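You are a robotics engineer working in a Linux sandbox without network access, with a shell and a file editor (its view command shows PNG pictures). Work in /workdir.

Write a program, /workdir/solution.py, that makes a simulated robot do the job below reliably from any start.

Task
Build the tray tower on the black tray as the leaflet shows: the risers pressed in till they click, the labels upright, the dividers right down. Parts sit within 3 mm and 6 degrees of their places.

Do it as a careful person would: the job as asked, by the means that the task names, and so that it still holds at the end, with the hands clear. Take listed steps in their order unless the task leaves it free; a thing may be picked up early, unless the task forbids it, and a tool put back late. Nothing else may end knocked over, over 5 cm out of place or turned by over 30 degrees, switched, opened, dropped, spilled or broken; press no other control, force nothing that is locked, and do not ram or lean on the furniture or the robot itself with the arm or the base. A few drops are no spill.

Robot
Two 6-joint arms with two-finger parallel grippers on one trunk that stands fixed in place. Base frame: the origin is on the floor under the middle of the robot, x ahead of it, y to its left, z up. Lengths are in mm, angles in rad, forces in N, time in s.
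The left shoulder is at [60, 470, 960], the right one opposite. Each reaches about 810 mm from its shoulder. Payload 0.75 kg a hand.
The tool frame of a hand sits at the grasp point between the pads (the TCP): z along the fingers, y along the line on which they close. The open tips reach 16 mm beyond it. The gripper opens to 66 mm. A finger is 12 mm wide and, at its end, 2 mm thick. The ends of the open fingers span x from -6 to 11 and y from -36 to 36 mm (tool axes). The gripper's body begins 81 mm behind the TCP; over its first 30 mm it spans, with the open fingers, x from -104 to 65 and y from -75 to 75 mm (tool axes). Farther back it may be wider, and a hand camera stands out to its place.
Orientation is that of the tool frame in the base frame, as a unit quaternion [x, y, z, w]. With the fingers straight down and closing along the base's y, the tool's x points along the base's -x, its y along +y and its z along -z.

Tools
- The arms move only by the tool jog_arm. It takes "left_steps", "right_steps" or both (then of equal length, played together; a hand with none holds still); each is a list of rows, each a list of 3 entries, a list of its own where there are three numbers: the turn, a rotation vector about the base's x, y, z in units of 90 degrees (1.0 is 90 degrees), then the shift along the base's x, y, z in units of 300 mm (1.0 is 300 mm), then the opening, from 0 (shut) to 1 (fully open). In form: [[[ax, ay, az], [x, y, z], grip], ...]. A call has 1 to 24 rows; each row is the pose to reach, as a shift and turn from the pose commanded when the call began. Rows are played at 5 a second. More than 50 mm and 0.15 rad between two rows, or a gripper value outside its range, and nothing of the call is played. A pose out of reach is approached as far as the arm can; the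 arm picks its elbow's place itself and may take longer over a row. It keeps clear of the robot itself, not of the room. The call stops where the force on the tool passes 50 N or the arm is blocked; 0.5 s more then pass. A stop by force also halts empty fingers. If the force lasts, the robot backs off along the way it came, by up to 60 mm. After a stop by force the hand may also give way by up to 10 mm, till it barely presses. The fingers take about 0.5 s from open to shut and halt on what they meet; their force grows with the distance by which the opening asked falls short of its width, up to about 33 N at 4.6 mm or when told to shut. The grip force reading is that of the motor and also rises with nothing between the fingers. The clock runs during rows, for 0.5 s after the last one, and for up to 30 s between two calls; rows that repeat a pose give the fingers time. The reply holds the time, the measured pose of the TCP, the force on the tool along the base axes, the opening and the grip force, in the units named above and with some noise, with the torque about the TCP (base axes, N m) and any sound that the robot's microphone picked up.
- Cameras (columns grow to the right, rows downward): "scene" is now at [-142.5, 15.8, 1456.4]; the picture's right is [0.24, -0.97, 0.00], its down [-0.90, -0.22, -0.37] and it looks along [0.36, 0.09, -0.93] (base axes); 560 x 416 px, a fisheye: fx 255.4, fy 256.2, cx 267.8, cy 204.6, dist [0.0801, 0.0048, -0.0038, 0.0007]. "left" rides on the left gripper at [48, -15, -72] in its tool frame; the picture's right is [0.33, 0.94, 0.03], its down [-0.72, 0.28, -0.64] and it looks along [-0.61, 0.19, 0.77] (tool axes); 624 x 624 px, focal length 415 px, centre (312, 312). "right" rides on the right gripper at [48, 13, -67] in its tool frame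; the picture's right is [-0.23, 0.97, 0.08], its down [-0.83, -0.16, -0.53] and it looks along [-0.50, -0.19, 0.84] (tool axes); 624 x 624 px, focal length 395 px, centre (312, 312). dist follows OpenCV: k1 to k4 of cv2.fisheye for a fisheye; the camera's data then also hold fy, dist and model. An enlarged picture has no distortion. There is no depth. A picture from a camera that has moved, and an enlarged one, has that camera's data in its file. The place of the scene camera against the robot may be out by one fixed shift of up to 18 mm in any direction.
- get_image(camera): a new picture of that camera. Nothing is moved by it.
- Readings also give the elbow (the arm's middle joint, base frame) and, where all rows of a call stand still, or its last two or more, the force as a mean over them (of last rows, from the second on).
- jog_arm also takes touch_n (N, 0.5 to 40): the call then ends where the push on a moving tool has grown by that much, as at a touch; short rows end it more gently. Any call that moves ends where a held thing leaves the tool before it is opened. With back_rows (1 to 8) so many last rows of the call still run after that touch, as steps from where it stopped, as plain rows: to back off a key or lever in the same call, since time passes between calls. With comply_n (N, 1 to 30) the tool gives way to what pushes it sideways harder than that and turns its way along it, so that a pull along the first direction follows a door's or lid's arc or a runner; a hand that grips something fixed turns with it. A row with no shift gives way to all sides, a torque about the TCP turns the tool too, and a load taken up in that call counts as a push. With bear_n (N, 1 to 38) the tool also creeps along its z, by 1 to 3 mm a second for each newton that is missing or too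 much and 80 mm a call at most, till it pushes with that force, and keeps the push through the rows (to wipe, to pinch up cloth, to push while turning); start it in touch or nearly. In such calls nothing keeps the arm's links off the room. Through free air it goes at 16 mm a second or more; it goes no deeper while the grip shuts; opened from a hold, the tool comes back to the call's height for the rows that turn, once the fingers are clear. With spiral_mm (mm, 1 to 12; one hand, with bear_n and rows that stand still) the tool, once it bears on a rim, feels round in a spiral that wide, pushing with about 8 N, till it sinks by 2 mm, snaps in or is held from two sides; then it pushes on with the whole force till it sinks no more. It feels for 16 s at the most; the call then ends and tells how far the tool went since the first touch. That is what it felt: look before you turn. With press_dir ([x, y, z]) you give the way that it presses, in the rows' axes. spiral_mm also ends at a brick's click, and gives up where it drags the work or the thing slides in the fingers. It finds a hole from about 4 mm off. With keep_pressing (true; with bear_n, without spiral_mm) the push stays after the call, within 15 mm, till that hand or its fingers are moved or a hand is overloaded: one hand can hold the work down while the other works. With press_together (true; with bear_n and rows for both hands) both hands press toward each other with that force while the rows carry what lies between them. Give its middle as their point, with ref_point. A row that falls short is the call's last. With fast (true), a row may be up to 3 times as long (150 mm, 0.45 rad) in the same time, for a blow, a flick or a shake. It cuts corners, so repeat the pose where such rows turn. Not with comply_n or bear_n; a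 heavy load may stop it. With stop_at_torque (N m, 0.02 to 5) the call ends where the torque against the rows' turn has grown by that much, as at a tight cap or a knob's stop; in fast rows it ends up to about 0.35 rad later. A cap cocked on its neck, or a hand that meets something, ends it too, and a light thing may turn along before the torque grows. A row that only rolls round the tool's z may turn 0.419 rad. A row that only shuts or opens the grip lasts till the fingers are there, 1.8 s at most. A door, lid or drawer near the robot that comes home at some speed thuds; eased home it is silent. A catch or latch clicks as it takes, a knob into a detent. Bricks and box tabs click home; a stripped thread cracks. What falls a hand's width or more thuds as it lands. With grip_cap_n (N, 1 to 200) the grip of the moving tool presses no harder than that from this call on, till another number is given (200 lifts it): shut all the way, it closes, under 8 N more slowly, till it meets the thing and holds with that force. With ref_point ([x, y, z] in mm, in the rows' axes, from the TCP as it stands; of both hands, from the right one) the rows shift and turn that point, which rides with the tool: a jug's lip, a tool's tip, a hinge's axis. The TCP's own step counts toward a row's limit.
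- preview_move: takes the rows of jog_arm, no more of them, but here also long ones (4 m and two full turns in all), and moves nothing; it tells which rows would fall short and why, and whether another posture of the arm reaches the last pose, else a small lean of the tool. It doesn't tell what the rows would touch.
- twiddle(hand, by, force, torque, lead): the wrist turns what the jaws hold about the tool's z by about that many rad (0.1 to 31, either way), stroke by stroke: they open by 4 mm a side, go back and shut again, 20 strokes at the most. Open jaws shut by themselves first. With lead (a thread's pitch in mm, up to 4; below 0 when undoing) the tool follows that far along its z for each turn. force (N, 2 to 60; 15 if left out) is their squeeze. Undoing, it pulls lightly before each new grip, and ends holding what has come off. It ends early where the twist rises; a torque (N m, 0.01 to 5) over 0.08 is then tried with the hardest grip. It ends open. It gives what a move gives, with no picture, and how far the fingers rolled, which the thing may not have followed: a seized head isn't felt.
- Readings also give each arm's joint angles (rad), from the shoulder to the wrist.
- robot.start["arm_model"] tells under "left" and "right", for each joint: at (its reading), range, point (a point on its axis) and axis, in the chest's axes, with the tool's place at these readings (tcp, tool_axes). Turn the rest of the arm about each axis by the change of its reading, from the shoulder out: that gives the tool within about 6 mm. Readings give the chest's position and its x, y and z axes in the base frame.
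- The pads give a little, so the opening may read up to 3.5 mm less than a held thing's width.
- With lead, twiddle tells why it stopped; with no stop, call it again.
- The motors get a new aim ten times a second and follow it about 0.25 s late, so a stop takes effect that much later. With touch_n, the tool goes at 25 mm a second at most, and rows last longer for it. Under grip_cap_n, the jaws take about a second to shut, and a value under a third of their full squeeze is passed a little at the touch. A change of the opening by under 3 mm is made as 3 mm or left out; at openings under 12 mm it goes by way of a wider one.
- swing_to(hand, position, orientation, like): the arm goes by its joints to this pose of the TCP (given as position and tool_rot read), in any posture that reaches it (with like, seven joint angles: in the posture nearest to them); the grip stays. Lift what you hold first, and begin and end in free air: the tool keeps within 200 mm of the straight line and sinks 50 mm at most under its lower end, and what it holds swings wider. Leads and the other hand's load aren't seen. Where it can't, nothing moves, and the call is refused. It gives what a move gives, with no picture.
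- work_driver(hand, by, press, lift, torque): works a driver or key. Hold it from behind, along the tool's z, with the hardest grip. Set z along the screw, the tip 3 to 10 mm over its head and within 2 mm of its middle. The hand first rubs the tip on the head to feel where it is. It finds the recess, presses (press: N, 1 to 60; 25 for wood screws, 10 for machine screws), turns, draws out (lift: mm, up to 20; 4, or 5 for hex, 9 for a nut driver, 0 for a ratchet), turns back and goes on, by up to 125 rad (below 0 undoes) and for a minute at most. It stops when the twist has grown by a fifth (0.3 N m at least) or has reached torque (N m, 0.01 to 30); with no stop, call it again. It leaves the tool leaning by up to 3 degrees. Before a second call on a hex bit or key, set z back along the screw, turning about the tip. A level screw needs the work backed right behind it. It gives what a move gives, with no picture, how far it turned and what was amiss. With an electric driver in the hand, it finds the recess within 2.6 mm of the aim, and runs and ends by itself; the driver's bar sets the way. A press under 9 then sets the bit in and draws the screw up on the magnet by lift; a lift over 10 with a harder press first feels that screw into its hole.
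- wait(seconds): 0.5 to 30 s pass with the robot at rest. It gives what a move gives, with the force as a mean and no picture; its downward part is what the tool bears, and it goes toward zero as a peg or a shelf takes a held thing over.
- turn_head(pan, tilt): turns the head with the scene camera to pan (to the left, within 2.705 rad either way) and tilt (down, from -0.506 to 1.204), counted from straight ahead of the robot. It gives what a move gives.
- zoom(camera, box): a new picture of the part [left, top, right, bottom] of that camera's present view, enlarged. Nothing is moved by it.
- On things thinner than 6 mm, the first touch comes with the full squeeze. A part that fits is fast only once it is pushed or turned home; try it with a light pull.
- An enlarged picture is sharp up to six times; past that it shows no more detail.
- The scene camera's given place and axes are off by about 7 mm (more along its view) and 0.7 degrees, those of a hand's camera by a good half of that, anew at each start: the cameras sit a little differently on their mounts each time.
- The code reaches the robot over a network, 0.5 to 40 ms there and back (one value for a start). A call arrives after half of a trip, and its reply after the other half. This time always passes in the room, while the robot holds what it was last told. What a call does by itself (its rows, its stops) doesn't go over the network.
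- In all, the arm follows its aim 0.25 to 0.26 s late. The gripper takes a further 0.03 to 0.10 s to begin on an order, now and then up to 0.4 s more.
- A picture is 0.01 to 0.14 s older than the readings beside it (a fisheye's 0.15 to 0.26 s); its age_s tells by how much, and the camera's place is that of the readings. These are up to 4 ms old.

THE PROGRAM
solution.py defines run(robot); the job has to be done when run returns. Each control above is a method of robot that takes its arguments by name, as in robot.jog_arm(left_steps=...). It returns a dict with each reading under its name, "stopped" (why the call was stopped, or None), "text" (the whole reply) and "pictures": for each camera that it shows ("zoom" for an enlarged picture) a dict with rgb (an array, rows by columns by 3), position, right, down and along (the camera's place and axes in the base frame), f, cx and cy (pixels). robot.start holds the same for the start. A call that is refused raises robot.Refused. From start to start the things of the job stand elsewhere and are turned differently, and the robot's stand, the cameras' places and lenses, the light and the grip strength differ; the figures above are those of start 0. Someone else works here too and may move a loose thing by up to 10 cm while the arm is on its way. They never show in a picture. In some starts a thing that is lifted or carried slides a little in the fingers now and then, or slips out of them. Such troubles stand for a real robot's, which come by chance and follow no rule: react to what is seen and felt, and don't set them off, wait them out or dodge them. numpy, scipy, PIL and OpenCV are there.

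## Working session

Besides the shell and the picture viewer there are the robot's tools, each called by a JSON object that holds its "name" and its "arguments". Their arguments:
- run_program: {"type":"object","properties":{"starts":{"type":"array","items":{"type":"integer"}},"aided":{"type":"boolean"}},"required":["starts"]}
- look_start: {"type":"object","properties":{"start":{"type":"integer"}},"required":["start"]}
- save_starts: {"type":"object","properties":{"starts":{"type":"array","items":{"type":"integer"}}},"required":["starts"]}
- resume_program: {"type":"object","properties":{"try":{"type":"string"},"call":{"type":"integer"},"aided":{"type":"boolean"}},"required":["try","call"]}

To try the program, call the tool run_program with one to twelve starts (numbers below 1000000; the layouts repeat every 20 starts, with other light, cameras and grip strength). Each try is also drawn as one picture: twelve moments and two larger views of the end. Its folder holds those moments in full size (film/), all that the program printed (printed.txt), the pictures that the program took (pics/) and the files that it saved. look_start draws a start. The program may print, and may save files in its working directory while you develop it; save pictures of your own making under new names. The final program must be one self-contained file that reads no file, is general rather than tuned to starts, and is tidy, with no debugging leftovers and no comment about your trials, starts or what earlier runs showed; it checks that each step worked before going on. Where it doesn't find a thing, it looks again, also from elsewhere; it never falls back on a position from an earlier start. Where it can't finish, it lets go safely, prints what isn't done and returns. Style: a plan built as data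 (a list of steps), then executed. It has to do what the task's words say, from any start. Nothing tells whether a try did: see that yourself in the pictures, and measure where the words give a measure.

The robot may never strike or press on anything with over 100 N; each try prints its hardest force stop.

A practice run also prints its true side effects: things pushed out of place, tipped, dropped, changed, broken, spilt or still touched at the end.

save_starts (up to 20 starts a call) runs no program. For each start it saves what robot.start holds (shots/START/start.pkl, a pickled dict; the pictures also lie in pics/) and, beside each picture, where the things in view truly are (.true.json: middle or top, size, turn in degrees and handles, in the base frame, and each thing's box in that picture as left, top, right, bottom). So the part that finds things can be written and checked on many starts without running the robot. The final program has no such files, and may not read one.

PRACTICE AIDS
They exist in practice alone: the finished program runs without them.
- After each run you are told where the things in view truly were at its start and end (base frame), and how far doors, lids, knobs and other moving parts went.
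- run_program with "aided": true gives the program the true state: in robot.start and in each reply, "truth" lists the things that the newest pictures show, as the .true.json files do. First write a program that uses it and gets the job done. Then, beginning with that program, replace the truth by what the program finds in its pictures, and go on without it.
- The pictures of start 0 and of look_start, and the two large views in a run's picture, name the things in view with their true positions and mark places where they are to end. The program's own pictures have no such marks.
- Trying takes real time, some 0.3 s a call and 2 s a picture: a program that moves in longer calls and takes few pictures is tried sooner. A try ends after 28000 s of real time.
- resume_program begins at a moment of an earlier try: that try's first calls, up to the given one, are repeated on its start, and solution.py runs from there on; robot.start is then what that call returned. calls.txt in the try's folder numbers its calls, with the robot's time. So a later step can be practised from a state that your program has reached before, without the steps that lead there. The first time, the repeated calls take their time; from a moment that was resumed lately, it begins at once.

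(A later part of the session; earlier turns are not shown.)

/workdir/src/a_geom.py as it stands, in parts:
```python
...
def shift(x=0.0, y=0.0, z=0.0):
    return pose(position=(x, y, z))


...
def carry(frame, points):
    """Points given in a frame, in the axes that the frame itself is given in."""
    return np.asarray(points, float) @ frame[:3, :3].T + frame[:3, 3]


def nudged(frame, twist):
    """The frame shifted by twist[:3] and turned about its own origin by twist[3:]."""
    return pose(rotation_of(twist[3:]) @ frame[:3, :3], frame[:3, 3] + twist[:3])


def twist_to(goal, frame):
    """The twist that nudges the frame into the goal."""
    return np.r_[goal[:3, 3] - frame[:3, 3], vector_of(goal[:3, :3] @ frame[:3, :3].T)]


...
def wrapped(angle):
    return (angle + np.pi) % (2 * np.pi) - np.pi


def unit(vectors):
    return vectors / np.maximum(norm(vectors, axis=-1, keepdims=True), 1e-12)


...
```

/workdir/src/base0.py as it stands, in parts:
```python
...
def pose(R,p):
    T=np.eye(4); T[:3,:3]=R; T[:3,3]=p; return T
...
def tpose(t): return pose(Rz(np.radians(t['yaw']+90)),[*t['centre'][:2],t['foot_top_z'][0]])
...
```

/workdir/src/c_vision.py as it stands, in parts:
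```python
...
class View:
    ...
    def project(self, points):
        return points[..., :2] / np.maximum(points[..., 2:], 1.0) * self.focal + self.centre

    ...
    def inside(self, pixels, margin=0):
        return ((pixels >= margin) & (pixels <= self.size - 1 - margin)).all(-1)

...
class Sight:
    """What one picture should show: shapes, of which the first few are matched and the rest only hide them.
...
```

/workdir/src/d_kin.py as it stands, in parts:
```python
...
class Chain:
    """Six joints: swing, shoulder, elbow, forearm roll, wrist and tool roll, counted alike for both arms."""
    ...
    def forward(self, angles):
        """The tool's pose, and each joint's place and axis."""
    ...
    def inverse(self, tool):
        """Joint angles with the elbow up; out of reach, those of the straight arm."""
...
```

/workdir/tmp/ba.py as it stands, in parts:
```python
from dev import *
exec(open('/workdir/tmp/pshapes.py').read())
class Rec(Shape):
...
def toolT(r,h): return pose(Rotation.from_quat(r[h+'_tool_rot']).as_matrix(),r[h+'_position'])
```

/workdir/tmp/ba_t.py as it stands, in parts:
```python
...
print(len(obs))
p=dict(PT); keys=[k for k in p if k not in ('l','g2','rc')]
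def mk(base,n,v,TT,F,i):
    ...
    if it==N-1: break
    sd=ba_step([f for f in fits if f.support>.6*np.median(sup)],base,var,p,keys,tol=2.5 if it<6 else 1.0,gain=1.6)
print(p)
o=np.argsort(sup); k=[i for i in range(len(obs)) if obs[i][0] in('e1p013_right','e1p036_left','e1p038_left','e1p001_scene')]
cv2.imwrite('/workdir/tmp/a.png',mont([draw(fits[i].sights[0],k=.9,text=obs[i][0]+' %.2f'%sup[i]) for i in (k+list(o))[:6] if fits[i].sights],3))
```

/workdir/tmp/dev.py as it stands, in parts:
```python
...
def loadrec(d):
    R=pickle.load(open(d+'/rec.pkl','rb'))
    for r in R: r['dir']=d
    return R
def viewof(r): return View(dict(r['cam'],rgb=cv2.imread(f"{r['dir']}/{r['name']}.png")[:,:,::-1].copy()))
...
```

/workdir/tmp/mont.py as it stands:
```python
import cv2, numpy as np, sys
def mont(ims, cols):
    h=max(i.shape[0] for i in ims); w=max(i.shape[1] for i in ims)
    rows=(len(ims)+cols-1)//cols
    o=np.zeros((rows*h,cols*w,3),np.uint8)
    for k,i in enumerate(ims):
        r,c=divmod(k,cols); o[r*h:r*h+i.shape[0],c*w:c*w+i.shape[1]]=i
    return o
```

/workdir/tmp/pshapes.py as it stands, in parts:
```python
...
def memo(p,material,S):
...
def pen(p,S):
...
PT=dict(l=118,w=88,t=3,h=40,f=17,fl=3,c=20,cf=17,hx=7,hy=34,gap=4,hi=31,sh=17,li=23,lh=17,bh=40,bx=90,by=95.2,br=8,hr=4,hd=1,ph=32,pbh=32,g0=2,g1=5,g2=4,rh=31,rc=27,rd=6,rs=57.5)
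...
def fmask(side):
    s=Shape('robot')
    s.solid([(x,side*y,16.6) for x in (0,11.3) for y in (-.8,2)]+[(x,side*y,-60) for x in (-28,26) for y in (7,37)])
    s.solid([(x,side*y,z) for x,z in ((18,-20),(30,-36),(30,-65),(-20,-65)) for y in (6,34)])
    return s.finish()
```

View /workdir/tmp/b.png

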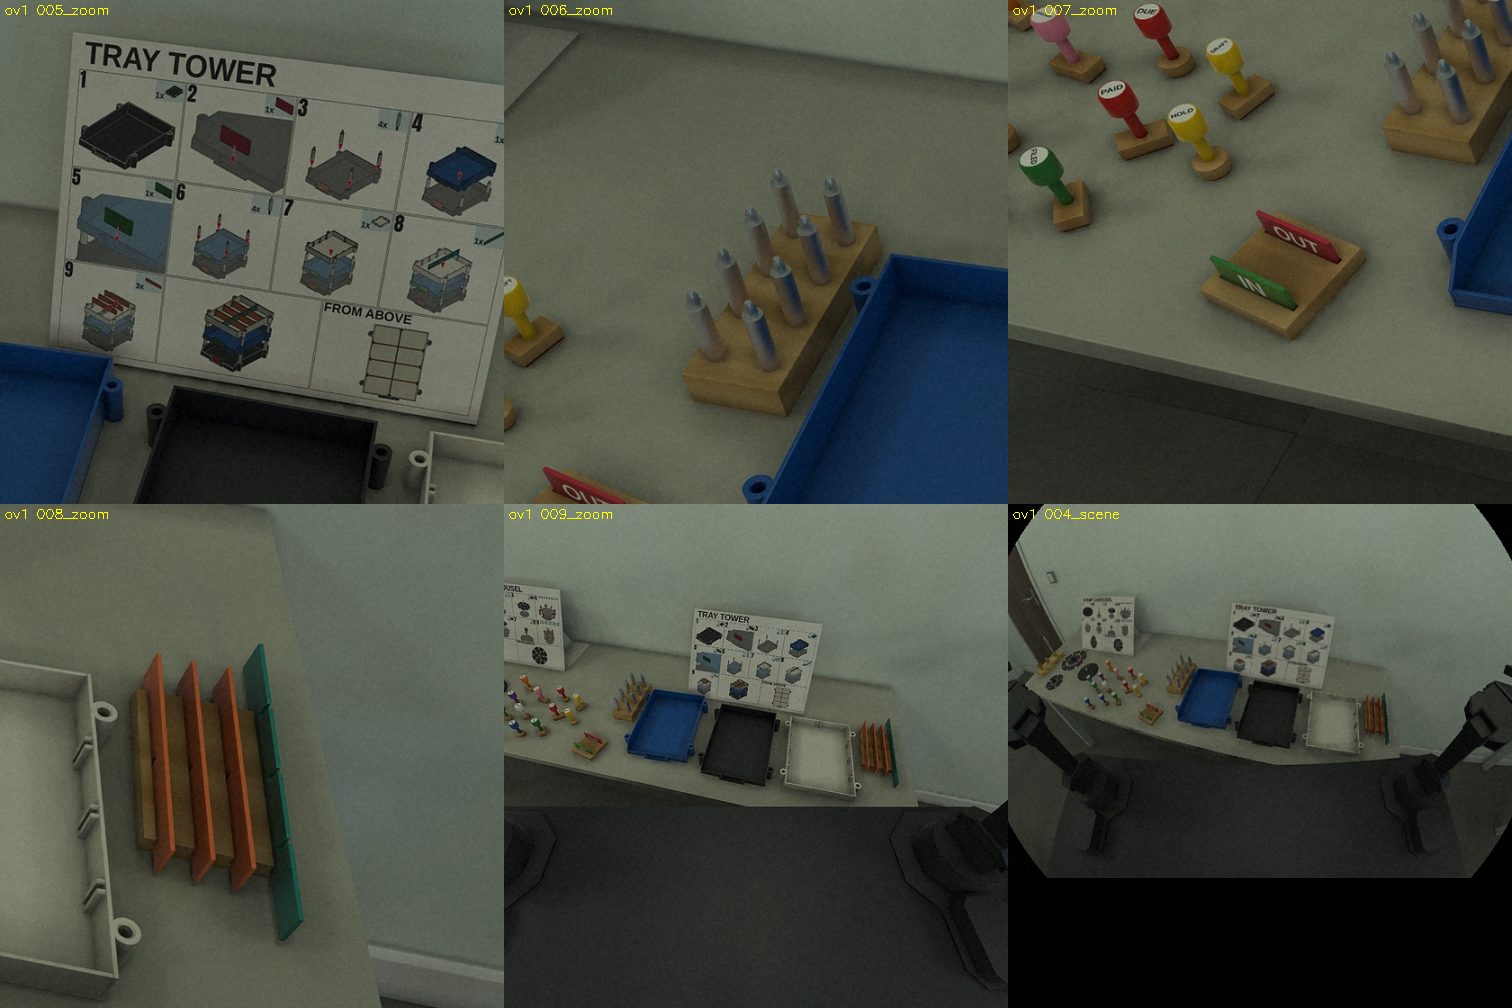

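View /workdir/tmp/c.png

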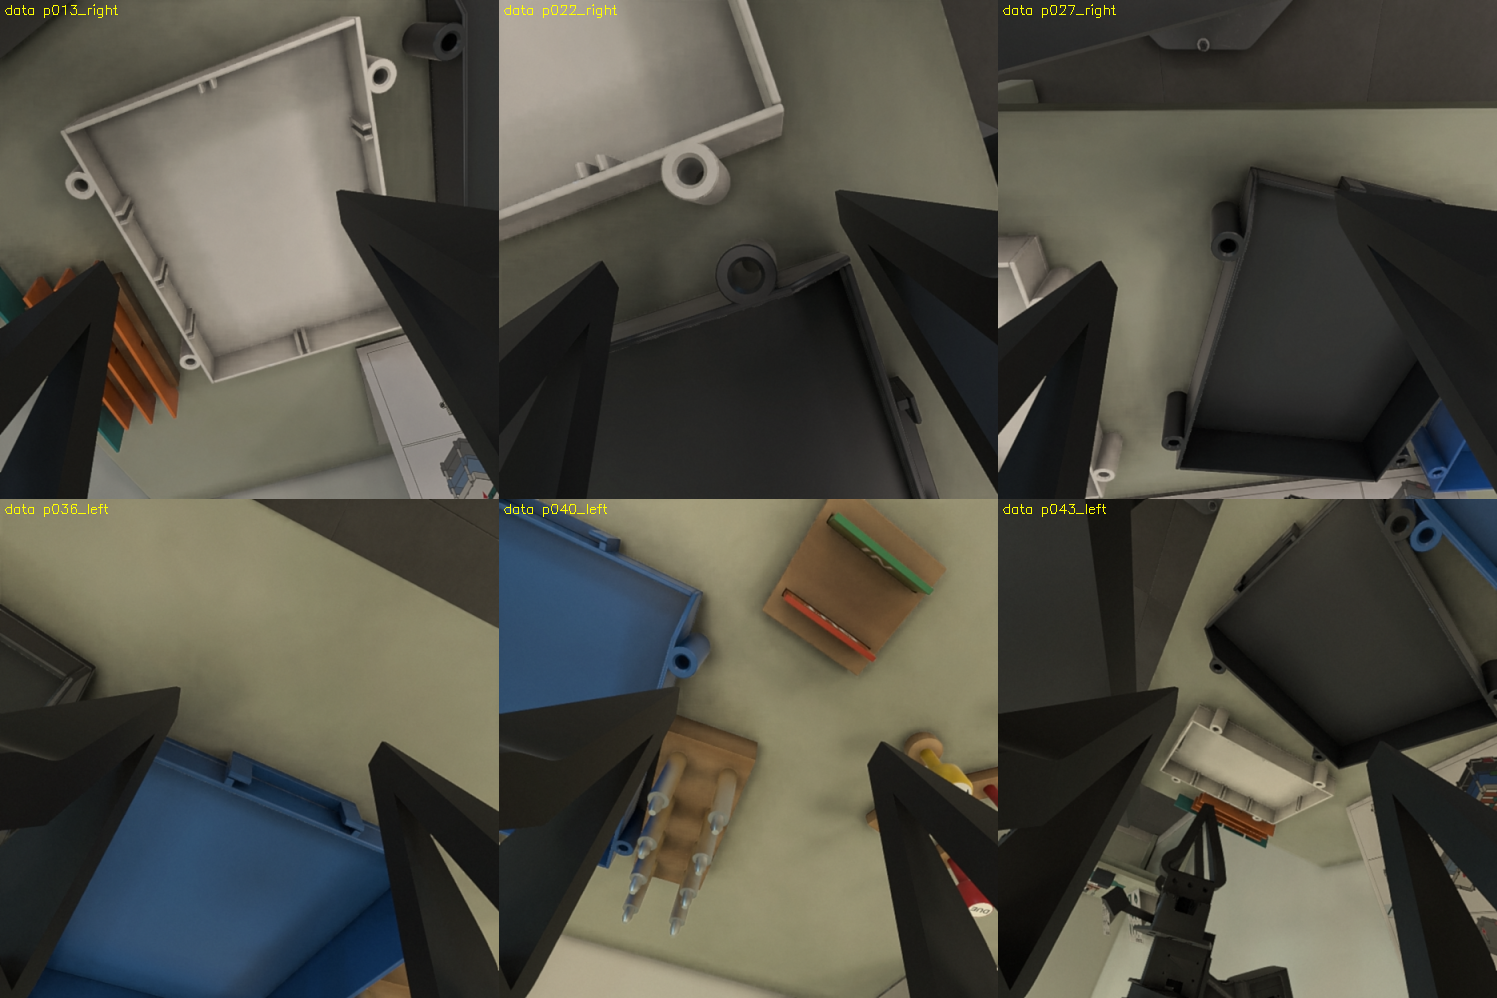

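```bash
cd /workdir/tmp; sleep 120; cat ba_t.log
```

```text
77
[0.54 0.68 0.77 0.8  0.85] 9.6
[0.56 0.72 0.79 0.83 0.86] 1.7
[0.59 0.73 0.8  0.85 0.89] 1.7
[0.57 0.68 0.77 0.81 0.84] 9.9
[0.6  0.68 0.74 0.79 0.83] 1.9
[0.59 0.69 0.75 0.8  0.82] 1.7
[0.56 0.71 0.8  0.83 0.86] 9.8
[0.55 0.66 0.73 0.82 0.87] 1.7
[0.5  0.58 0.65 0.76 0.82] 2.0
[0.52 0.59 0.66 0.74 0.82] 9.9
[0.54 0.6  0.66 0.75 0.83] 1.8
[0.54 0.6  0.67 0.76 0.83] 1.8
[0.52 0.59 0.65 0.75 0.83] 11.4
[0.53 0.59 0.66 0.76 0.82] 1.9
{'l': 118, 'w': 88.037, 't': 2.646, 'h': 38.231, 'f': 17.195, 'fl': 0.069, 'c': 22.059, 'cf': 17.168, 'hx': 7.061, 'hy': 33.932, 'gap': 4.314, 'hi': 30.609, 'sh': 16.813, 'li': 24.033, 'lh': 16.686, 'bh': 37.984, 'bx': 88.182, 'by': 96.0, 'br': 7.313, 'hr': 8.032, 'hd': 4.293, 'ph': 31.449, 'pbh': 30.929, 'g0': 1.721, 'g1': 5.076, 'g2': 4, 'rh': 31.142, 'rc': 27, 'rd': 5.165, 'rs': 56.073}
```

```bash
cd /workdir/tmp; sed -i "s/('l','g2','rc')/('l','g2','rc','hd','fl')/; s/tol=2.5 if it<6 else 1.0,gain=1.6/tol=2.0 if it<4 else 1.0,gain=1.0/; s/N=14/N=12/" ba_t.py; OMP_NUM_THREADS=1 python ba_t.py
```

```text
77
[0.54 0.68 0.77 0.8  0.85] 8.9
[0.57 0.7  0.79 0.82 0.86] 1.5
[0.58 0.71 0.79 0.83 0.87] 1.5
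[0.58 0.73 0.8  0.83 0.87] 9.7
[0.61 0.73 0.8  0.84 0.87] 1.7
[0.63 0.72 0.81 0.84 0.88] 1.7
[0.63 0.73 0.81 0.85 0.89] 9.9
[0.64 0.75 0.81 0.85 0.89] 1.5
[0.64 0.74 0.81 0.85 0.89] 1.5
[0.6  0.73 0.81 0.85 0.89] 8.4
[0.63 0.72 0.81 0.85 0.9 ] 1.3
[0.62 0.72 0.82 0.85 0.9 ] 1.3
{'l': 118, 'w': 88.058, 't': 2.707, 'h': 39.17, 'f': 17.084, 'fl': 3, 'c': 22.116, 'cf': 17.413, 'hx': 6.987, 'hy': 34.002, 'gap': 3.965, 'hi': 30.673, 'sh': 17.47, 'li': 24.11, 'lh': 16.183, 'bh': 38.899, 'bx': 89.182, 'by': 95.462, 'br': 8.03, 'hr': 7.552, 'hd': 1, 'ph': 31.208, 'pbh': 30.727, 'g0': 1.82, 'g1': 5.095, 'g2': 4, 'rh': 30.492, 'rc': 27, 'rd': 5.138, 'rs': 56.09}
```

View /workdir/tmp/a.png

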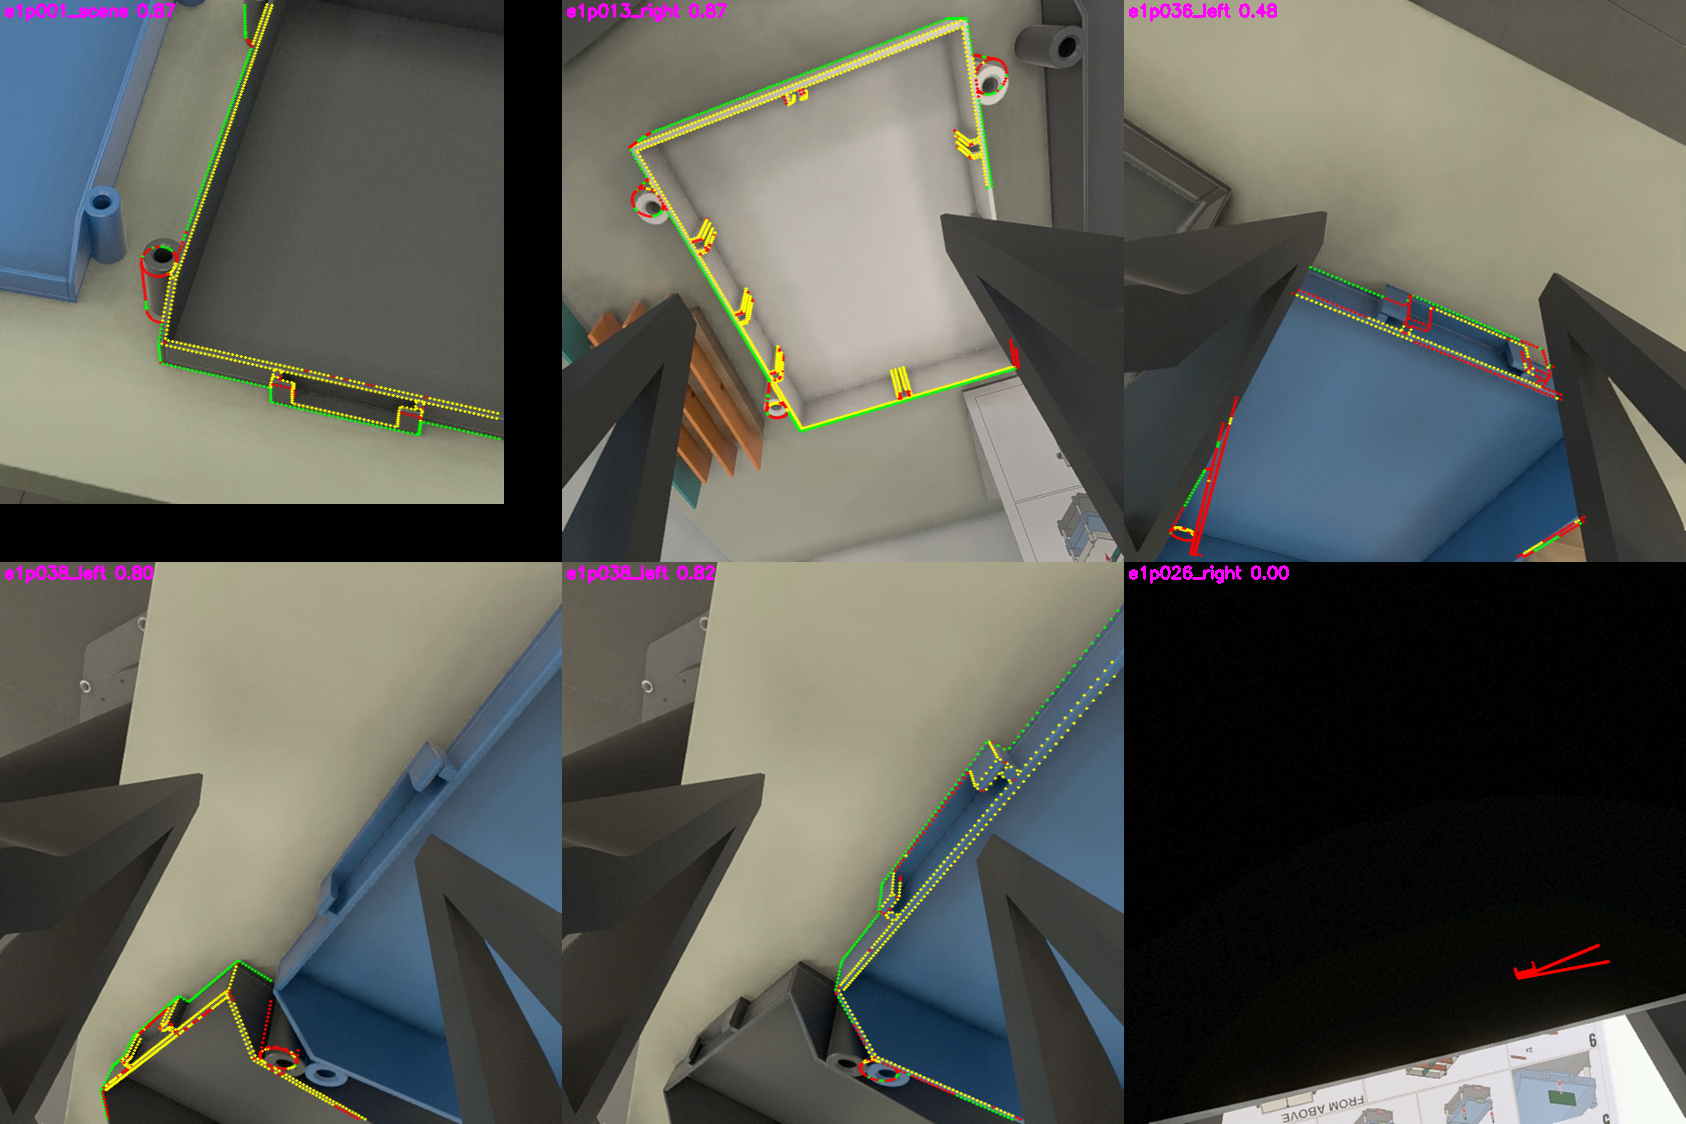

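```bash
cd /workdir/tmp; python - <<'E'
s=open('pshapes.py').read()
import re
s=re.sub(r"PT=dict\(.*\)\n","PT={'l': 118, 'w': 88.058, 't': 2.707, 'h': 39.5, 'f': 17.084, 'fl': 3, 'c': 22.116, 'cf': 17.413, 'hx': 6.987, 'hy': 34.002, 'gap': 3.965, 'hi': 30.673, 'sh': 17.47, 'li': 24.11, 'lh': 16.183, 'bh': 39.5, 'bx': 85, 'by': 95.3, 'br': 8.0, 'hr': 4.2, 'hd': 1, 'ph': 31.5, 'pbh': 31.5, 'g0': 1.82, 'g1': 5.095, 'g2': 4, 'rh': 30.492, 'rc': 27, 'rd': 5.138, 'rs': 56.09}\n",s)
open('pshapes.py','w').write(s)
E
sed -i "s/'e1p036_left','e1p038_left'/'e1p022_right','e1p027_right'/" ba_t.py; OMP_NUM_THREADS=1 python ba_t.py
```

```text
77
[0.61 0.8  0.87 0.89 0.92] 7.9
[0.68 0.83 0.9  0.93 0.96] 1.3
[0.68 0.83 0.91 0.94 0.98] 1.3
[0.66 0.84 0.91 0.94 0.98] 8.1
[0.7  0.84 0.92 0.94 0.98] 1.3
[0.69 0.84 0.92 0.94 0.98] 1.4
[0.64 0.84 0.92 0.94 0.98] 8.3
[0.67 0.84 0.92 0.95 0.98] 1.4
[0.66 0.84 0.92 0.95 0.98] 1.4
[0.59 0.84 0.92 0.94 0.98] 8.8
[0.64 0.84 0.92 0.95 0.98] 1.4
[0.66 0.84 0.92 0.95 0.98] 1.5
{'l': 118, 'w': 88.03, 't': 2.705, 'h': 39.064, 'f': 17.2, 'fl': 3, 'c': 22.296, 'cf': 17.321, 'hx': 6.984, 'hy': 33.961, 'gap': 3.95, 'hi': 30.615, 'sh': 17.573, 'li': 24.1, 'lh': 16.245, 'bh': 39.18, 'bx': 85.111, 'by': 94.56, 'br': 8.956, 'hr': 4.013, 'hd': 1, 'ph': 31.128, 'pbh': 31.191, 'g0': 1.846, 'g1': 5.113, 'g2': 4, 'rh': 30.154, 'rc': 27, 'rd': 5.136, 'rs': 56.071}
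```

View /workdir/tmp/a.png

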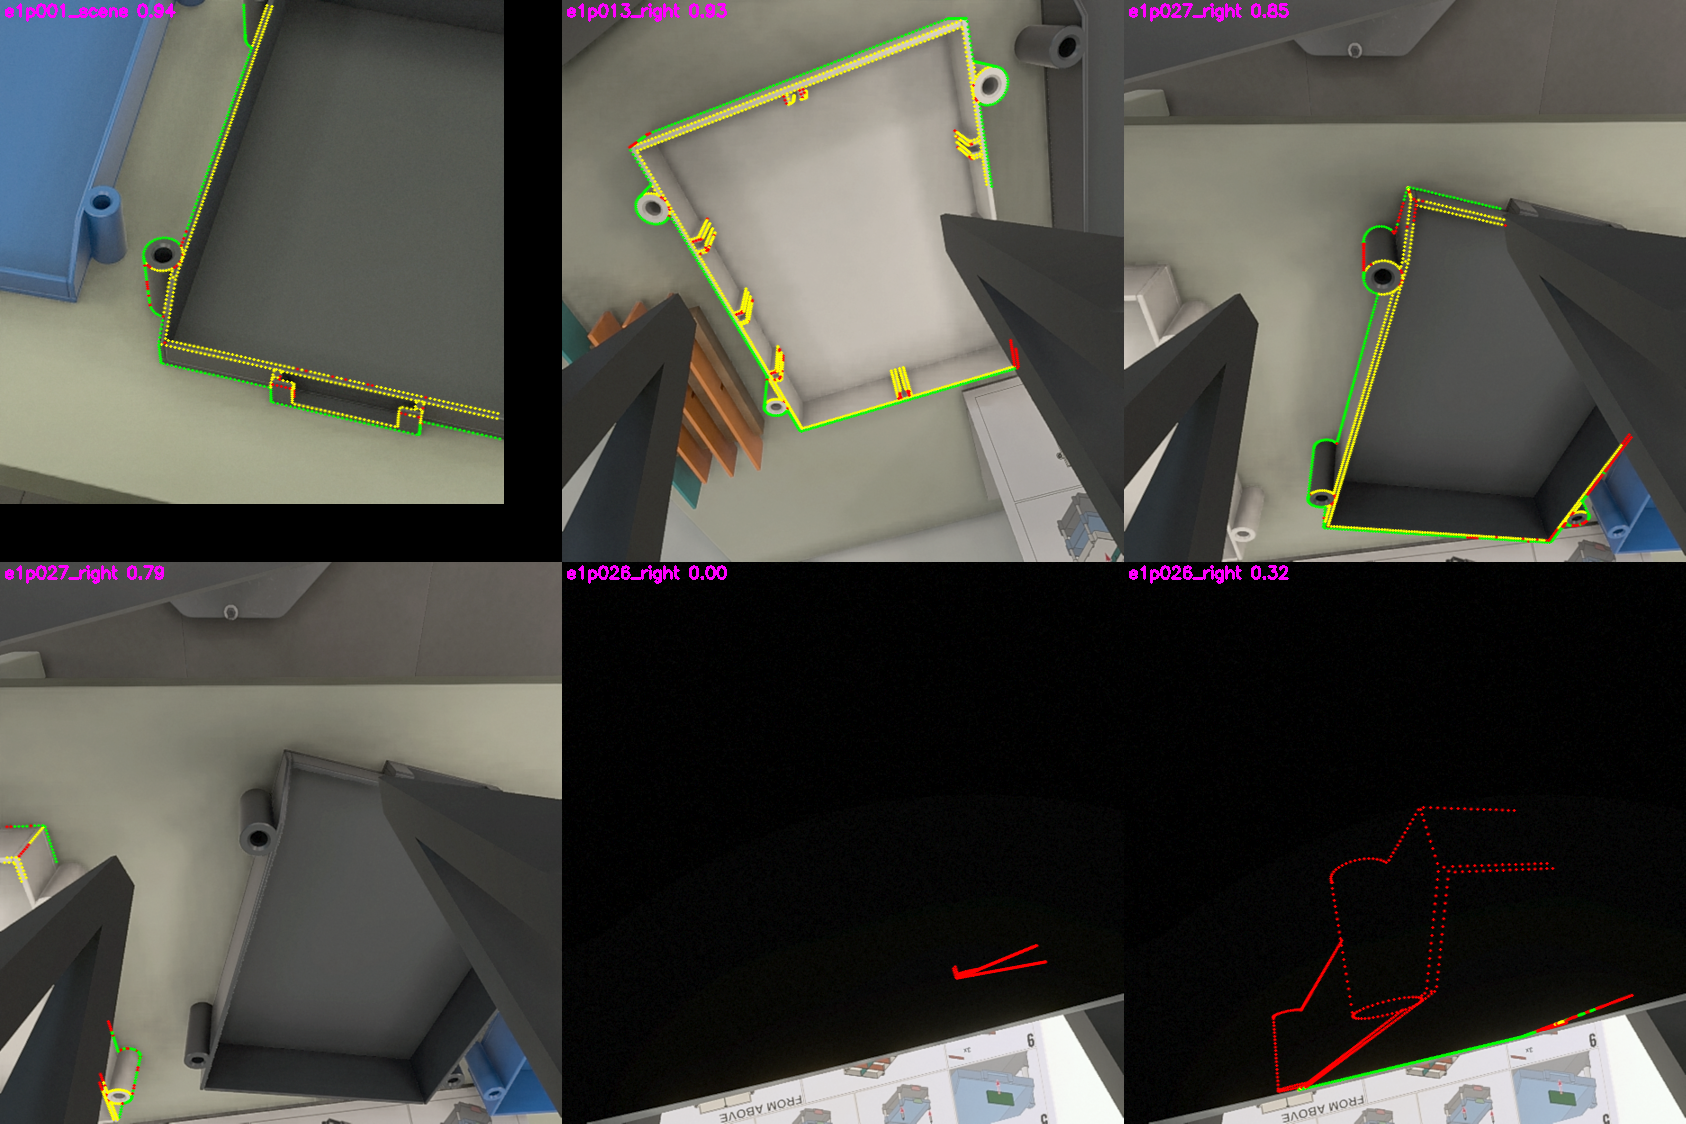

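```bash
cd /workdir/tmp; python - <<'E'
import pickle,re
p=pickle.load(open('pt.pkl','rb'))
s=open('pshapes.py').read()
s=re.sub(r"PT=\{.*\}\n","PT="+repr(p)+"\n",s)
open('pshapes.py','w').write(s)
E
cat t2.py; cat > t3.py <<'E'
from ba import *
FM=[fmask(1),fmask(-1)]
base={0:memo(PT,'black',Shape),1:memo(PT,'blue',Shape),2:pen(PT,Shape)}
for d in ('e2_1','e2_23','e2_32'):
    R=loadrec(f'/workdir/data/{d}'); tr=R[0]['truth'][:3]; print(tr[0],tr[2]); sc=max(tr[0]['size'])/243
    TT=[tpose(t)@np.diag([sc,sc,sc,1]) for t in tr]; out=[]
    for r in R:
        n=r['name']; h='left' if 'left' in n else 'right' if 'right' in n else None
        if n[-1]=='F': continue
        v=viewof(r)
        F=[inv(v.stated)@toolT(r['read'],h)@shift(y=k*r['read'][h+'_grip_width']/2) for k in (1,-1)] if h else []
        for i in range(3):
            pts=carry(inv(v.stated)@TT[i],[(x,y,20) for x in np.linspace(-120,120,5) for y in np.linspace(-90,90,5)])
            if (v.inside(v.project(pts))&(pts[:,2]>20)).mean()<.5: continue
            order=[i]+[j for j in range(3) if j!=i]; SG=np.array([8,8,8,2.5*DEG,2.5*DEG,3*DEG]) if F else np.array([10,10,10,1*DEG,1*DEG,1*DEG])
            piv=v.stated@shift(z=90) if F else pose(position=TT[i][:3,3])
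            cam=lambda x: nudged(piv,x*SG)@inv(piv)@v.stated
            f=Fit([Sight(v,[base[j] for j in order]+(FM if F else []),lambda x:[inv(cam(x))@TT[j] for j in order]+F,1)],6,tries=3000)
            if f.support>.7:
                J=np.array([twist_to(cam(f.x+e*1e-3),cam(f.x))*1e3 for e in np.eye(6)]).T
                out.append(dict(name=n,h=h,i=i,cam=cam(f.x),cov=J@f.covariance@J.T,stated=v.stated,read=r['read'],move=r['move'],sup=f.support))
            else: print(n,i,round(f.support,2),round(f.seen),end='; ')
    pickle.dump(dict(obs=out,TT=[tpose(t) for t in tr],sc=sc),open(f'/workdir/data/{d}/fits.pkl','wb')); print(len(out))
E
OMP_NUM_THREADS=1 python t3.py
```

```text
from dev import *
st=pickle.load(open('/workdir/shots/1/start.pkl','rb'))
CH={h:Chain(st['arm_model'][h],np.array([0,0,960.])) for h in ('left','right')}
def toolT(r,h): return pose(Rotation.from_quat(r[h+'_tool_rot']).as_matrix(),r[h+'_position'])
for h in CH: print(CH[h].signs,CH[h].upper,CH[h].forearm,CH[h].hand,CH[h].shoulder)
for s in (1,23,32):
  M=pickle.load(open(f'/workdir/data/e2_{s}/moves.pkl','rb'))
  for h in CH:
    c=CH[h]; m=[x for x in M if x['h']==h]
    q=np.array([c.inverse(toolT(x['read'],h)) for x in m]); qr=np.array([np.array(x['read'][h+'_joint angles'])[c.MOVING]*c.signs for x in m]); qc=np.array([c.inverse(x['cmd']) for x in m])
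    e=wrapped(qc-q)*1000; dq=np.diff(qc,axis=0,prepend=qc[:1])
    print(s,h,'ik-vs-read',np.median(abs(q-qr),0)*1000,'max',abs(q-qr).max(0))
    n=len(m)-64
    print('  pos',[np.round(np.percentile(e[:n][dq[:n,j]>.05,j],[10,50,90])).astype(int).tolist() for j in range(6)])
    print('  neg',[np.round(np.percentile(e[:n][dq[:n,j]<-.05,j],[10,50,90])).astype(int).tolist() for j in range(6)])
    if s==1 and h=='left':
        for i in range(n+1,n+62): print(m[i]['cmd'][:3,3]-m[n+1]['cmd'][:3,3],np.array(m[i]['read'][h+'_position'])-m[n+1]['cmd'][:3,3],((qc[i]-qc[n+1])*1000)[[0,1,2,4]].round(0),e[i].round(0),m[i]['read'][h+'_force'])
{'name': 'memo tray', 'centre': [411.0, -52.0, 775.0], 'size': [221.0, 259.0, 43.0], 'yaw': -104.0, 'tilt': 0, 'foot_top_z': [754.0, 796.0]} {'name': 'pen tray', 'centre': [368.0, -285.0, 771.0], 'size': [221.0, 252.0, 34.0], 'yaw': -103.0, 'tilt': 0, 'foot_top_z': [753.0, 788.0]}
p089_rightS 0 0.6 1833; p090_rightS 0 0.48 1900; p091_rightS 0 0.61 1910; p093_rightS 0 0.66 2001; p094_rightS 0 0.53 1865; p095_rightS 0 0.53 1850; p096_rightS 0 0.46 1866; p097_rightS 0 0.53 1852; p098_rightS 0 0.54 1850; p099_rightS 0 0.52 1856; p100_rightS 0 0.46 1875; p101_rightS 0 0.5 1882; p102_rightS 0 0.57 1925; p103_rightS 0 0.53 1919; p104_rightS 0 0.59 1856; p105_rightS 0 0.55 1849; p106_rightS 0 0.53 1853; p107_rightS 0 0.54 1772; p108_rightS 0 0.57 1809; p109_rightS 0 0.56 1865; p110_rightS 0 0.54 1847; p111_rightS 0 0.56 1853; p112_rightS 0 0.52 1840; p113_rightS 0 0.55 1816; p114_rightS 0 0.55 1843; p115_rightS 0 0.49 1853; p116_rightS 0 0.57 1833; p117_rightS 0 0.54 1818; p118_rightS 0 0.45 1874; p119_rightS 0 0.54 1857; 141
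{'name': 'memo tray', 'centre': [432.0, -38.0, 768.0], 'size': [191.0, 224.0, 37.0], 'yaw': -102.0, 'tilt': 0, 'foot_top_z': [749.0, 786.0]} {'name': 'pen tray', 'centre': [444.0, 194.0, 764.0], 'size': [191.0, 218.0, 30.0], 'yaw': 94.0, 'tilt': 0, 'foot_top_z': [749.0, 779.0]}
p023_leftP 1 0.22 850; 171
{'name': 'memo tray', 'centre': [492.0, -5.0, 761.0], 'size': [213.0, 250.0, 41.0], 'yaw': -91.0, 'tilt': 0, 'foot_top_z': [741.0, 782.0]} {'name': 'pen tray', 'centre': [471.0, -260.0, 757.0], 'size': [213.0, 243.0, 33.0], 'yaw': -99.0, 'tilt': 0, 'foot_top_z': [741.0, 774.0]}
p012_leftP 0 0.7 2270; p016_leftP 2 0.67 1682; p026_leftP 0 0.63 2132; p027_leftP 2 0.26 1751; p037_leftS 0 0.7 1446; p039_leftS 0 0.61 1804; p040_leftS 0 0.68 1718; p043_leftS 0 0.69 1664; p044_leftS 0 0.69 1670; p048_leftS 0 0.68 1429; p049_leftS 0 0.69 1449; p052_leftS 0 0.66 1477; p053_leftS 0 0.67 1473; p057_leftS 0 0.67 1418; p060_leftS 0 0.69 1427; p080_rightP 2 0.63 4095; 109
```

```bash
cd /workdir/tmp; cat > t4.py <<'E'
from dev import *
from scipy.optimize import least_squares
st=pickle.load(open('/workdir/shots/1/start.pkl','rb'))
CH={h:Chain(st['arm_model'][h],np.array([0,0,960.])) for h in ('left','right')}
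def toolT(r,h): return pose(Rotation.from_quat(r[h+'_tool_rot']).as_matrix(),r[h+'_position'])
def grav(c,q):
    T,P,A=c.forward(q)
    ms=[(0.8,(P[1]+P[2])/2*.6+.4*P[2],1),(0.32,P[2]*.65+P[4]*.35,2),(0.41,P[2]*.15+P[4]*.85,3),(0.12,carry(T,[0,0,-155]),4),(0.85,carry(T,[-15,0,-95]),5)]
    return np.array([sum(A[j]@np.cross(p-P[j],[0,0,-9.81*m]) for m,p,k in ms if k>=j)/1000 for j in range(6)])
for d in ('e2_1','e2_23','e2_32'):
  D=pickle.load(open(f'/workdir/data/{d}/fits.pkl','rb')); M=pickle.load(open(f'/workdir/data/{d}/moves.pkl','rb'))
  for h in CH:
    c=CH[h]; O=[o for o in D['obs'] if o['h']==h and (o['name'][-1]=='P' or int(o['name'][1:4])%4==0) and o['sup']>.78]
    rows=[]
    for o in O:
        T=toolT(o['read'],h); q=c.inverse(T); _,P,A=c.forward(q); C=o['stated']; p=C[:3,3]
        J=np.c_[np.cross(A,p-P),A].T; g=grav(c,q); lag=wrapped(c.inverse(M[o['move']-1]['cmd'])-q)/np.array([3.5,13,6,3,3,3])*1000
        B={}
        B['off']=J*DEG; B['grav']=J*g*DEG; B['sgn']=J*np.tanh(g/.03)*DEG; B['lag']=J*np.clip(lag,-1,1)*DEG
        B['sin']=J*np.sin(q)*DEG;B['cos']=J*np.cos(q)*DEG
        B['mount']=np.block([[T[:3,:3],np.zeros((3,3))],[np.zeros((3,3)),T[:3,:3]*DEG]])
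        B['base']=np.c_[np.eye(6)[:,:3],np.c_[np.cross(np.eye(3),p-P[0]),np.eye(3)].T*DEG]
        B['link']=np.r_[np.c_[unit(P[2]-P[1]),unit(P[4]-P[2])],np.zeros((3,2))]
        t=D['TT'][o['i']][:3,3]; tr=np.zeros((6,9)); tr[:,3*o['i']:3*o['i']+3]=np.c_[np.eye(6)[:,:2],np.r_[np.cross(Z,p-t),Z]*DEG]; B['tray']=tr
        B['scale']=np.r_[p-t,0,0,0][:,None]/100
        W=np.linalg.cholesky(inv(o['cov']+np.diag([.15]*3+[.03*DEG]*3)**2)).T
        rows.append((B,twist_to(o['cam'],C),W,T[:3,3]-p,g))
    pri=dict(off=2,grav=2,sgn=1,lag=1,mount=np.array([3,3,3,.4,.4,.4]),base=np.array([3,3,3,.5,.5,.5]),link=2,tray=.35,scale=.5,sin=1,cos=1)
    print(d,h,len(rows),'raw',np.mean([r[1] for r in rows],0)*[1,1,1,57,57,57])
    for use in (['off'],['off','grav'],['off','grav','base'],['off','grav','sgn'],['off','grav','sgn','lag'],['off','grav','sgn','lag','base','link'],['off','grav','sgn','lag','base','link','sin','cos']):
        use=use+['mount','tray','scale']
        Bs=[np.concatenate([r[0][k]*pri[k] for k in use],1) for r in rows]; w=np.ones(len(rows))
        for it in range(5):
            A=np.concatenate([r[2]@b*x for r,b,x in zip(rows,Bs,w)]); y=np.concatenate([r[2]@r[1]*x for r,x in zip(rows,w)])
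            x=np.linalg.solve(A.T@A+np.eye(A.shape[1]),A.T@y); E=np.array([r[1]-b@x for r,b in zip(rows,Bs)])
            chi=np.array([norm(r[2]@e) for r,e in zip(rows,E)]); w=2.4/max(np.median(chi),2.4)/np.sqrt(1+(chi/2/np.median(chi))**4)
        tip=np.array([e[:3]+np.cross(e[3:],r[3]) for r,e in zip(rows,E)])
        print('  ',use[:-3],'chi %.1f'%np.median(chi),'tcp',np.percentile(abs(tip),68,axis=0),'rot',np.percentile(abs(E[:,3:]),68,axis=0)/DEG)
        if len(use)==9:
            i=0
            for k in use:
                n=rows[0][0][k].shape[1]
                if k!='tray': print('      ',k,x[i:i+n]*pri[k],end='')
                i+=n
            print()
E
python t4.py
```

```text
e2_1 left 38 raw [ 3.72  5.02  3.27 -0.51  3.97  4.11]
   ['off'] chi 2.7 tcp [0.61 0.54 0.53] rot [0.12 0.16 0.09]
   ['off', 'grav'] chi 2.3 tcp [0.63 0.52 0.45] rot [0.11 0.13 0.08]
   ['off', 'grav', 'base'] chi 1.6 tcp [0.49 0.52 0.42] rot [0.11 0.11 0.08]
   ['off', 'grav', 'sgn'] chi 2.4 tcp [0.61 0.52 0.45] rot [0.12 0.13 0.09]
   ['off', 'grav', 'sgn', 'lag'] chi 2.4 tcp [0.67 0.53 0.47] rot [0.12 0.13 0.08]
   ['off', 'grav', 'sgn', 'lag', 'base', 'link'] chi 1.5 tcp [0.5  0.51 0.44] rot [0.1  0.11 0.07]
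       off [ 1.13  0.35 -0.1  -2.96  2.62 -2.44]       grav [ 0.   -0.01  0.07  0.3   0.25 -0.1 ]       sgn [ 0.    0.09 -0.03 -0.02 -0.04 -0.01]       lag [-0.   -0.02 -0.03  0.   -0.03 -0.  ]       base [ 5.64  0.66  0.68 -0.38 -0.14  0.07]       link [-0.17 -0.66]       mount [-2.52  0.18 -0.29  0.04  0.03 -0.1 ]       scale [0.37]
   ['off', 'grav', 'sgn', 'lag', 'base', 'link', 'sin', 'cos'] chi 1.4 tcp [0.52 0.51 0.39] rot [0.1  0.1  0.08]
e2_1 right 45 raw [ 1.11 -0.5  -3.65  1.27  0.44 -3.09]
   ['off'] chi 2.4 tcp [0.58 0.94 1.25] rot [0.16 0.11 0.08]
   ['off', 'grav'] chi 2.4 tcp [0.62 0.9  1.23] rot [0.16 0.12 0.07]
   ['off', 'grav', 'base'] chi 1.8 tcp [0.59 0.65 1.27] rot [0.16 0.1  0.07]
   ['off', 'grav', 'sgn'] chi 2.4 tcp [0.64 0.91 1.22] rot [0.17 0.12 0.07]
   ['off', 'grav', 'sgn', 'lag'] chi 2.3 tcp [0.66 0.93 1.21] rot [0.17 0.12 0.08]
   ['off', 'grav', 'sgn', 'lag', 'base', 'link'] chi 1.7 tcp [0.55 0.65 1.23] rot [0.16 0.09 0.06]
       off [-0.11 -0.46  0.15  1.43 -0.46  1.76]       grav [ 0.    0.01  0.03 -0.17 -0.03  0.06]       sgn [ 0.   -0.12  0.04  0.   -0.01 -0.01]       lag [-0.01  0.   -0.01 -0.   -0.01 -0.02]       base [-0.27 -2.31 -2.    0.04  0.22 -0.01]       link [-0.84  0.44]       mount [-4.35 -4.81  3.67  0.15 -0.04  0.13]       scale [0.35]
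   ['off', 'grav', 'sgn', 'lag', 'base', 'link', 'sin', 'cos'] chi 1.4 tcp [0.6  0.65 1.12] rot [0.15 0.09 0.06]
e2_23 left 43 raw [-2.   -0.71  0.22  1.34 -2.93 -5.55]
   ['off'] chi 2.7 tcp [0.77 0.57 0.68] rot [0.12 0.24 0.04]
   ['off', 'grav'] chi 2.4 tcp [0.47 0.43 0.59] rot [0.09 0.13 0.04]
   ['off', 'grav', 'base'] chi 1.4 tcp [0.31 0.25 0.31] rot [0.06 0.08 0.03]
   ['off', 'grav', 'sgn'] chi 2.4 tcp [0.46 0.41 0.59] rot [0.09 0.13 0.04]
   ['off', 'grav', 'sgn', 'lag'] chi 2.3 tcp [0.45 0.47 0.58] rot [0.1  0.12 0.03]
   ['off', 'grav', 'sgn', 'lag', 'base', 'link'] chi 1.4 tcp [0.3  0.26 0.33] rot [0.06 0.07 0.03]
       off [-0.84  0.1   0.31  2.99 -1.96  3.31]       grav [ 0.    0.01  0.02  0.18 -0.09 -0.11]       sgn [ 0.    0.03  0.08 -0.01  0.01 -0.03]       lag [-0.01  0.   -0.   -0.01  0.   -0.01]       base [-4.35 -3.36  0.43  0.16 -0.35 -0.05]       link [-0.92 -0.4 ]       mount [ 1.76 -0.31 -2.99  0.21 -0.03  0.15]       scale [0.33]
   ['off', 'grav', 'sgn', 'lag', 'base', 'link', 'sin', 'cos'] chi 1.3 tcp [0.32 0.26 0.31] rot [0.06 0.08 0.03]
e2_23 right 48 raw [ 8.12 -3.81  2.34 -0.99  3.74 -1.71]
   ['off'] chi 3.9 tcp [1.25 0.85 0.93] rot [0.25 0.23 0.12]
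   ['off', 'grav'] chi 2.7 tcp [1.01 0.81 0.9 ] rot [0.23 0.15 0.1 ]
   ['off', 'grav', 'base'] chi 1.5 tcp [0.56 0.57 0.72] rot [0.12 0.1  0.05]
   ['off', 'grav', 'sgn'] chi 2.7 tcp [0.99 0.81 0.9 ] rot [0.23 0.15 0.1 ]
   ['off', 'grav', 'sgn', 'lag'] chi 2.7 tcp [1.03 0.81 0.93] rot [0.23 0.16 0.11]
   ['off', 'grav', 'sgn', 'lag', 'base', 'link'] chi 1.4 tcp [0.65 0.54 0.76] rot [0.12 0.11 0.05]
       off [-0.15  0.26 -0.46  1.67  3.87  0.3 ]       grav [ 0.    0.01  0.09 -0.26 -0.12 -0.02]       sgn [ 0.    0.07 -0.12  0.04 -0.    0.03]       lag [ 0.02  0.    0.01 -0.01 -0.    0.01]       base [13.   -4.87 -1.89  0.42 -0.1  -0.01]       link [0.01 0.62]       mount [-6.62 -3.05 -1.21 -0.16 -0.02  0.06]       scale [0.17]
   ['off', 'grav', 'sgn', 'lag', 'base', 'link', 'sin', 'cos'] chi 1.4 tcp [0.7  0.53 0.93] rot [0.12 0.11 0.05]
e2_32 left 22 raw [-1.09 -2.16  0.32  4.67 -0.74 -4.37]
   ['off'] chi 3.5 tcp [0.85 1.14 0.82] rot [0.18 0.12 0.09]
   ['off', 'grav'] chi 2.6 tcp [0.81 1.12 0.73] rot [0.2  0.16 0.11]
   ['off', 'grav', 'base'] chi 2.1 tcp [0.66 0.46 0.71] rot [0.1  0.15 0.1 ]
   ['off', 'grav', 'sgn'] chi 2.2 tcp [0.82 0.96 0.88] rot [0.22 0.16 0.08]
   ['off', 'grav', 'sgn', 'lag'] chi 2.1 tcp [0.76 0.89 0.7 ] rot [0.17 0.17 0.1 ]
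   ['off', 'grav', 'sgn', 'lag', 'base', 'link'] chi 1.7 tcp [0.64 0.45 0.74] rot [0.1  0.12 0.08]
       off [-1.21  0.78 -1.14  4.61  1.7   1.76]       grav [ 0.   -0.04  0.28 -0.35 -0.54 -0.04]       sgn [ 0.    0.2  -0.28  0.08  0.06  0.02]       lag [-0.   -0.   -0.02 -0.01  0.01 -0.02]       base [ 0.94 -4.08  1.27  0.18 -0.24 -0.08]       link [-0.42  0.31]       mount [-0.58 -1.74  0.6   0.15 -0.03  0.11]       scale [0.59]
   ['off', 'grav', 'sgn', 'lag', 'base', 'link', 'sin', 'cos'] chi 1.7 tcp [0.57 0.46 0.71] rot [0.1  0.11 0.07]
e2_32 right 34 raw [-8.35  6.17 -1.2  -3.43 -3.82  3.43]
   ['off'] chi 2.5 tcp [0.65 0.38 0.72] rot [0.12 0.1  0.05]
   ['off', 'grav'] chi 2.1 tcp [0.47 0.47 0.79] rot [0.15 0.11 0.05]
   ['off', 'grav', 'base'] chi 2.2 tcp [0.38 0.47 0.53] rot [0.11 0.1  0.04]
   ['off', 'grav', 'sgn'] chi 2.2 tcp [0.44 0.46 0.8 ] rot [0.15 0.12 0.05]
   ['off', 'grav', 'sgn', 'lag'] chi 2.0 tcp [0.45 0.43 0.72] rot [0.15 0.11 0.04]
   ['off', 'grav', 'sgn', 'lag', 'base', 'link'] chi 1.8 tcp [0.33 0.42 0.4 ] rot [0.11 0.09 0.04]
       off [ 2.27  0.29 -0.5  -5.29 -1.12 -0.01]       grav [ 0.   -0.01  0.06  0.18 -0.4   0.03]       sgn [ 0.    0.07 -0.12 -0.04  0.02 -0.05]       lag [-0.01  0.   -0.03  0.03 -0.01 -0.01]       base [-3.45 -0.83 -1.73 -0.22 -0.08  0.14]       link [ 0.11 -0.22]       mount [ 4.31  2.36 -1.76 -0.03 -0.14 -0.03]       scale [0.18]
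   ['off', 'grav', 'sgn', 'lag', 'base', 'link', 'sin', 'cos'] chi 1.8 tcp [0.37 0.43 0.38] rot [0.12 0.09 0.05]
```

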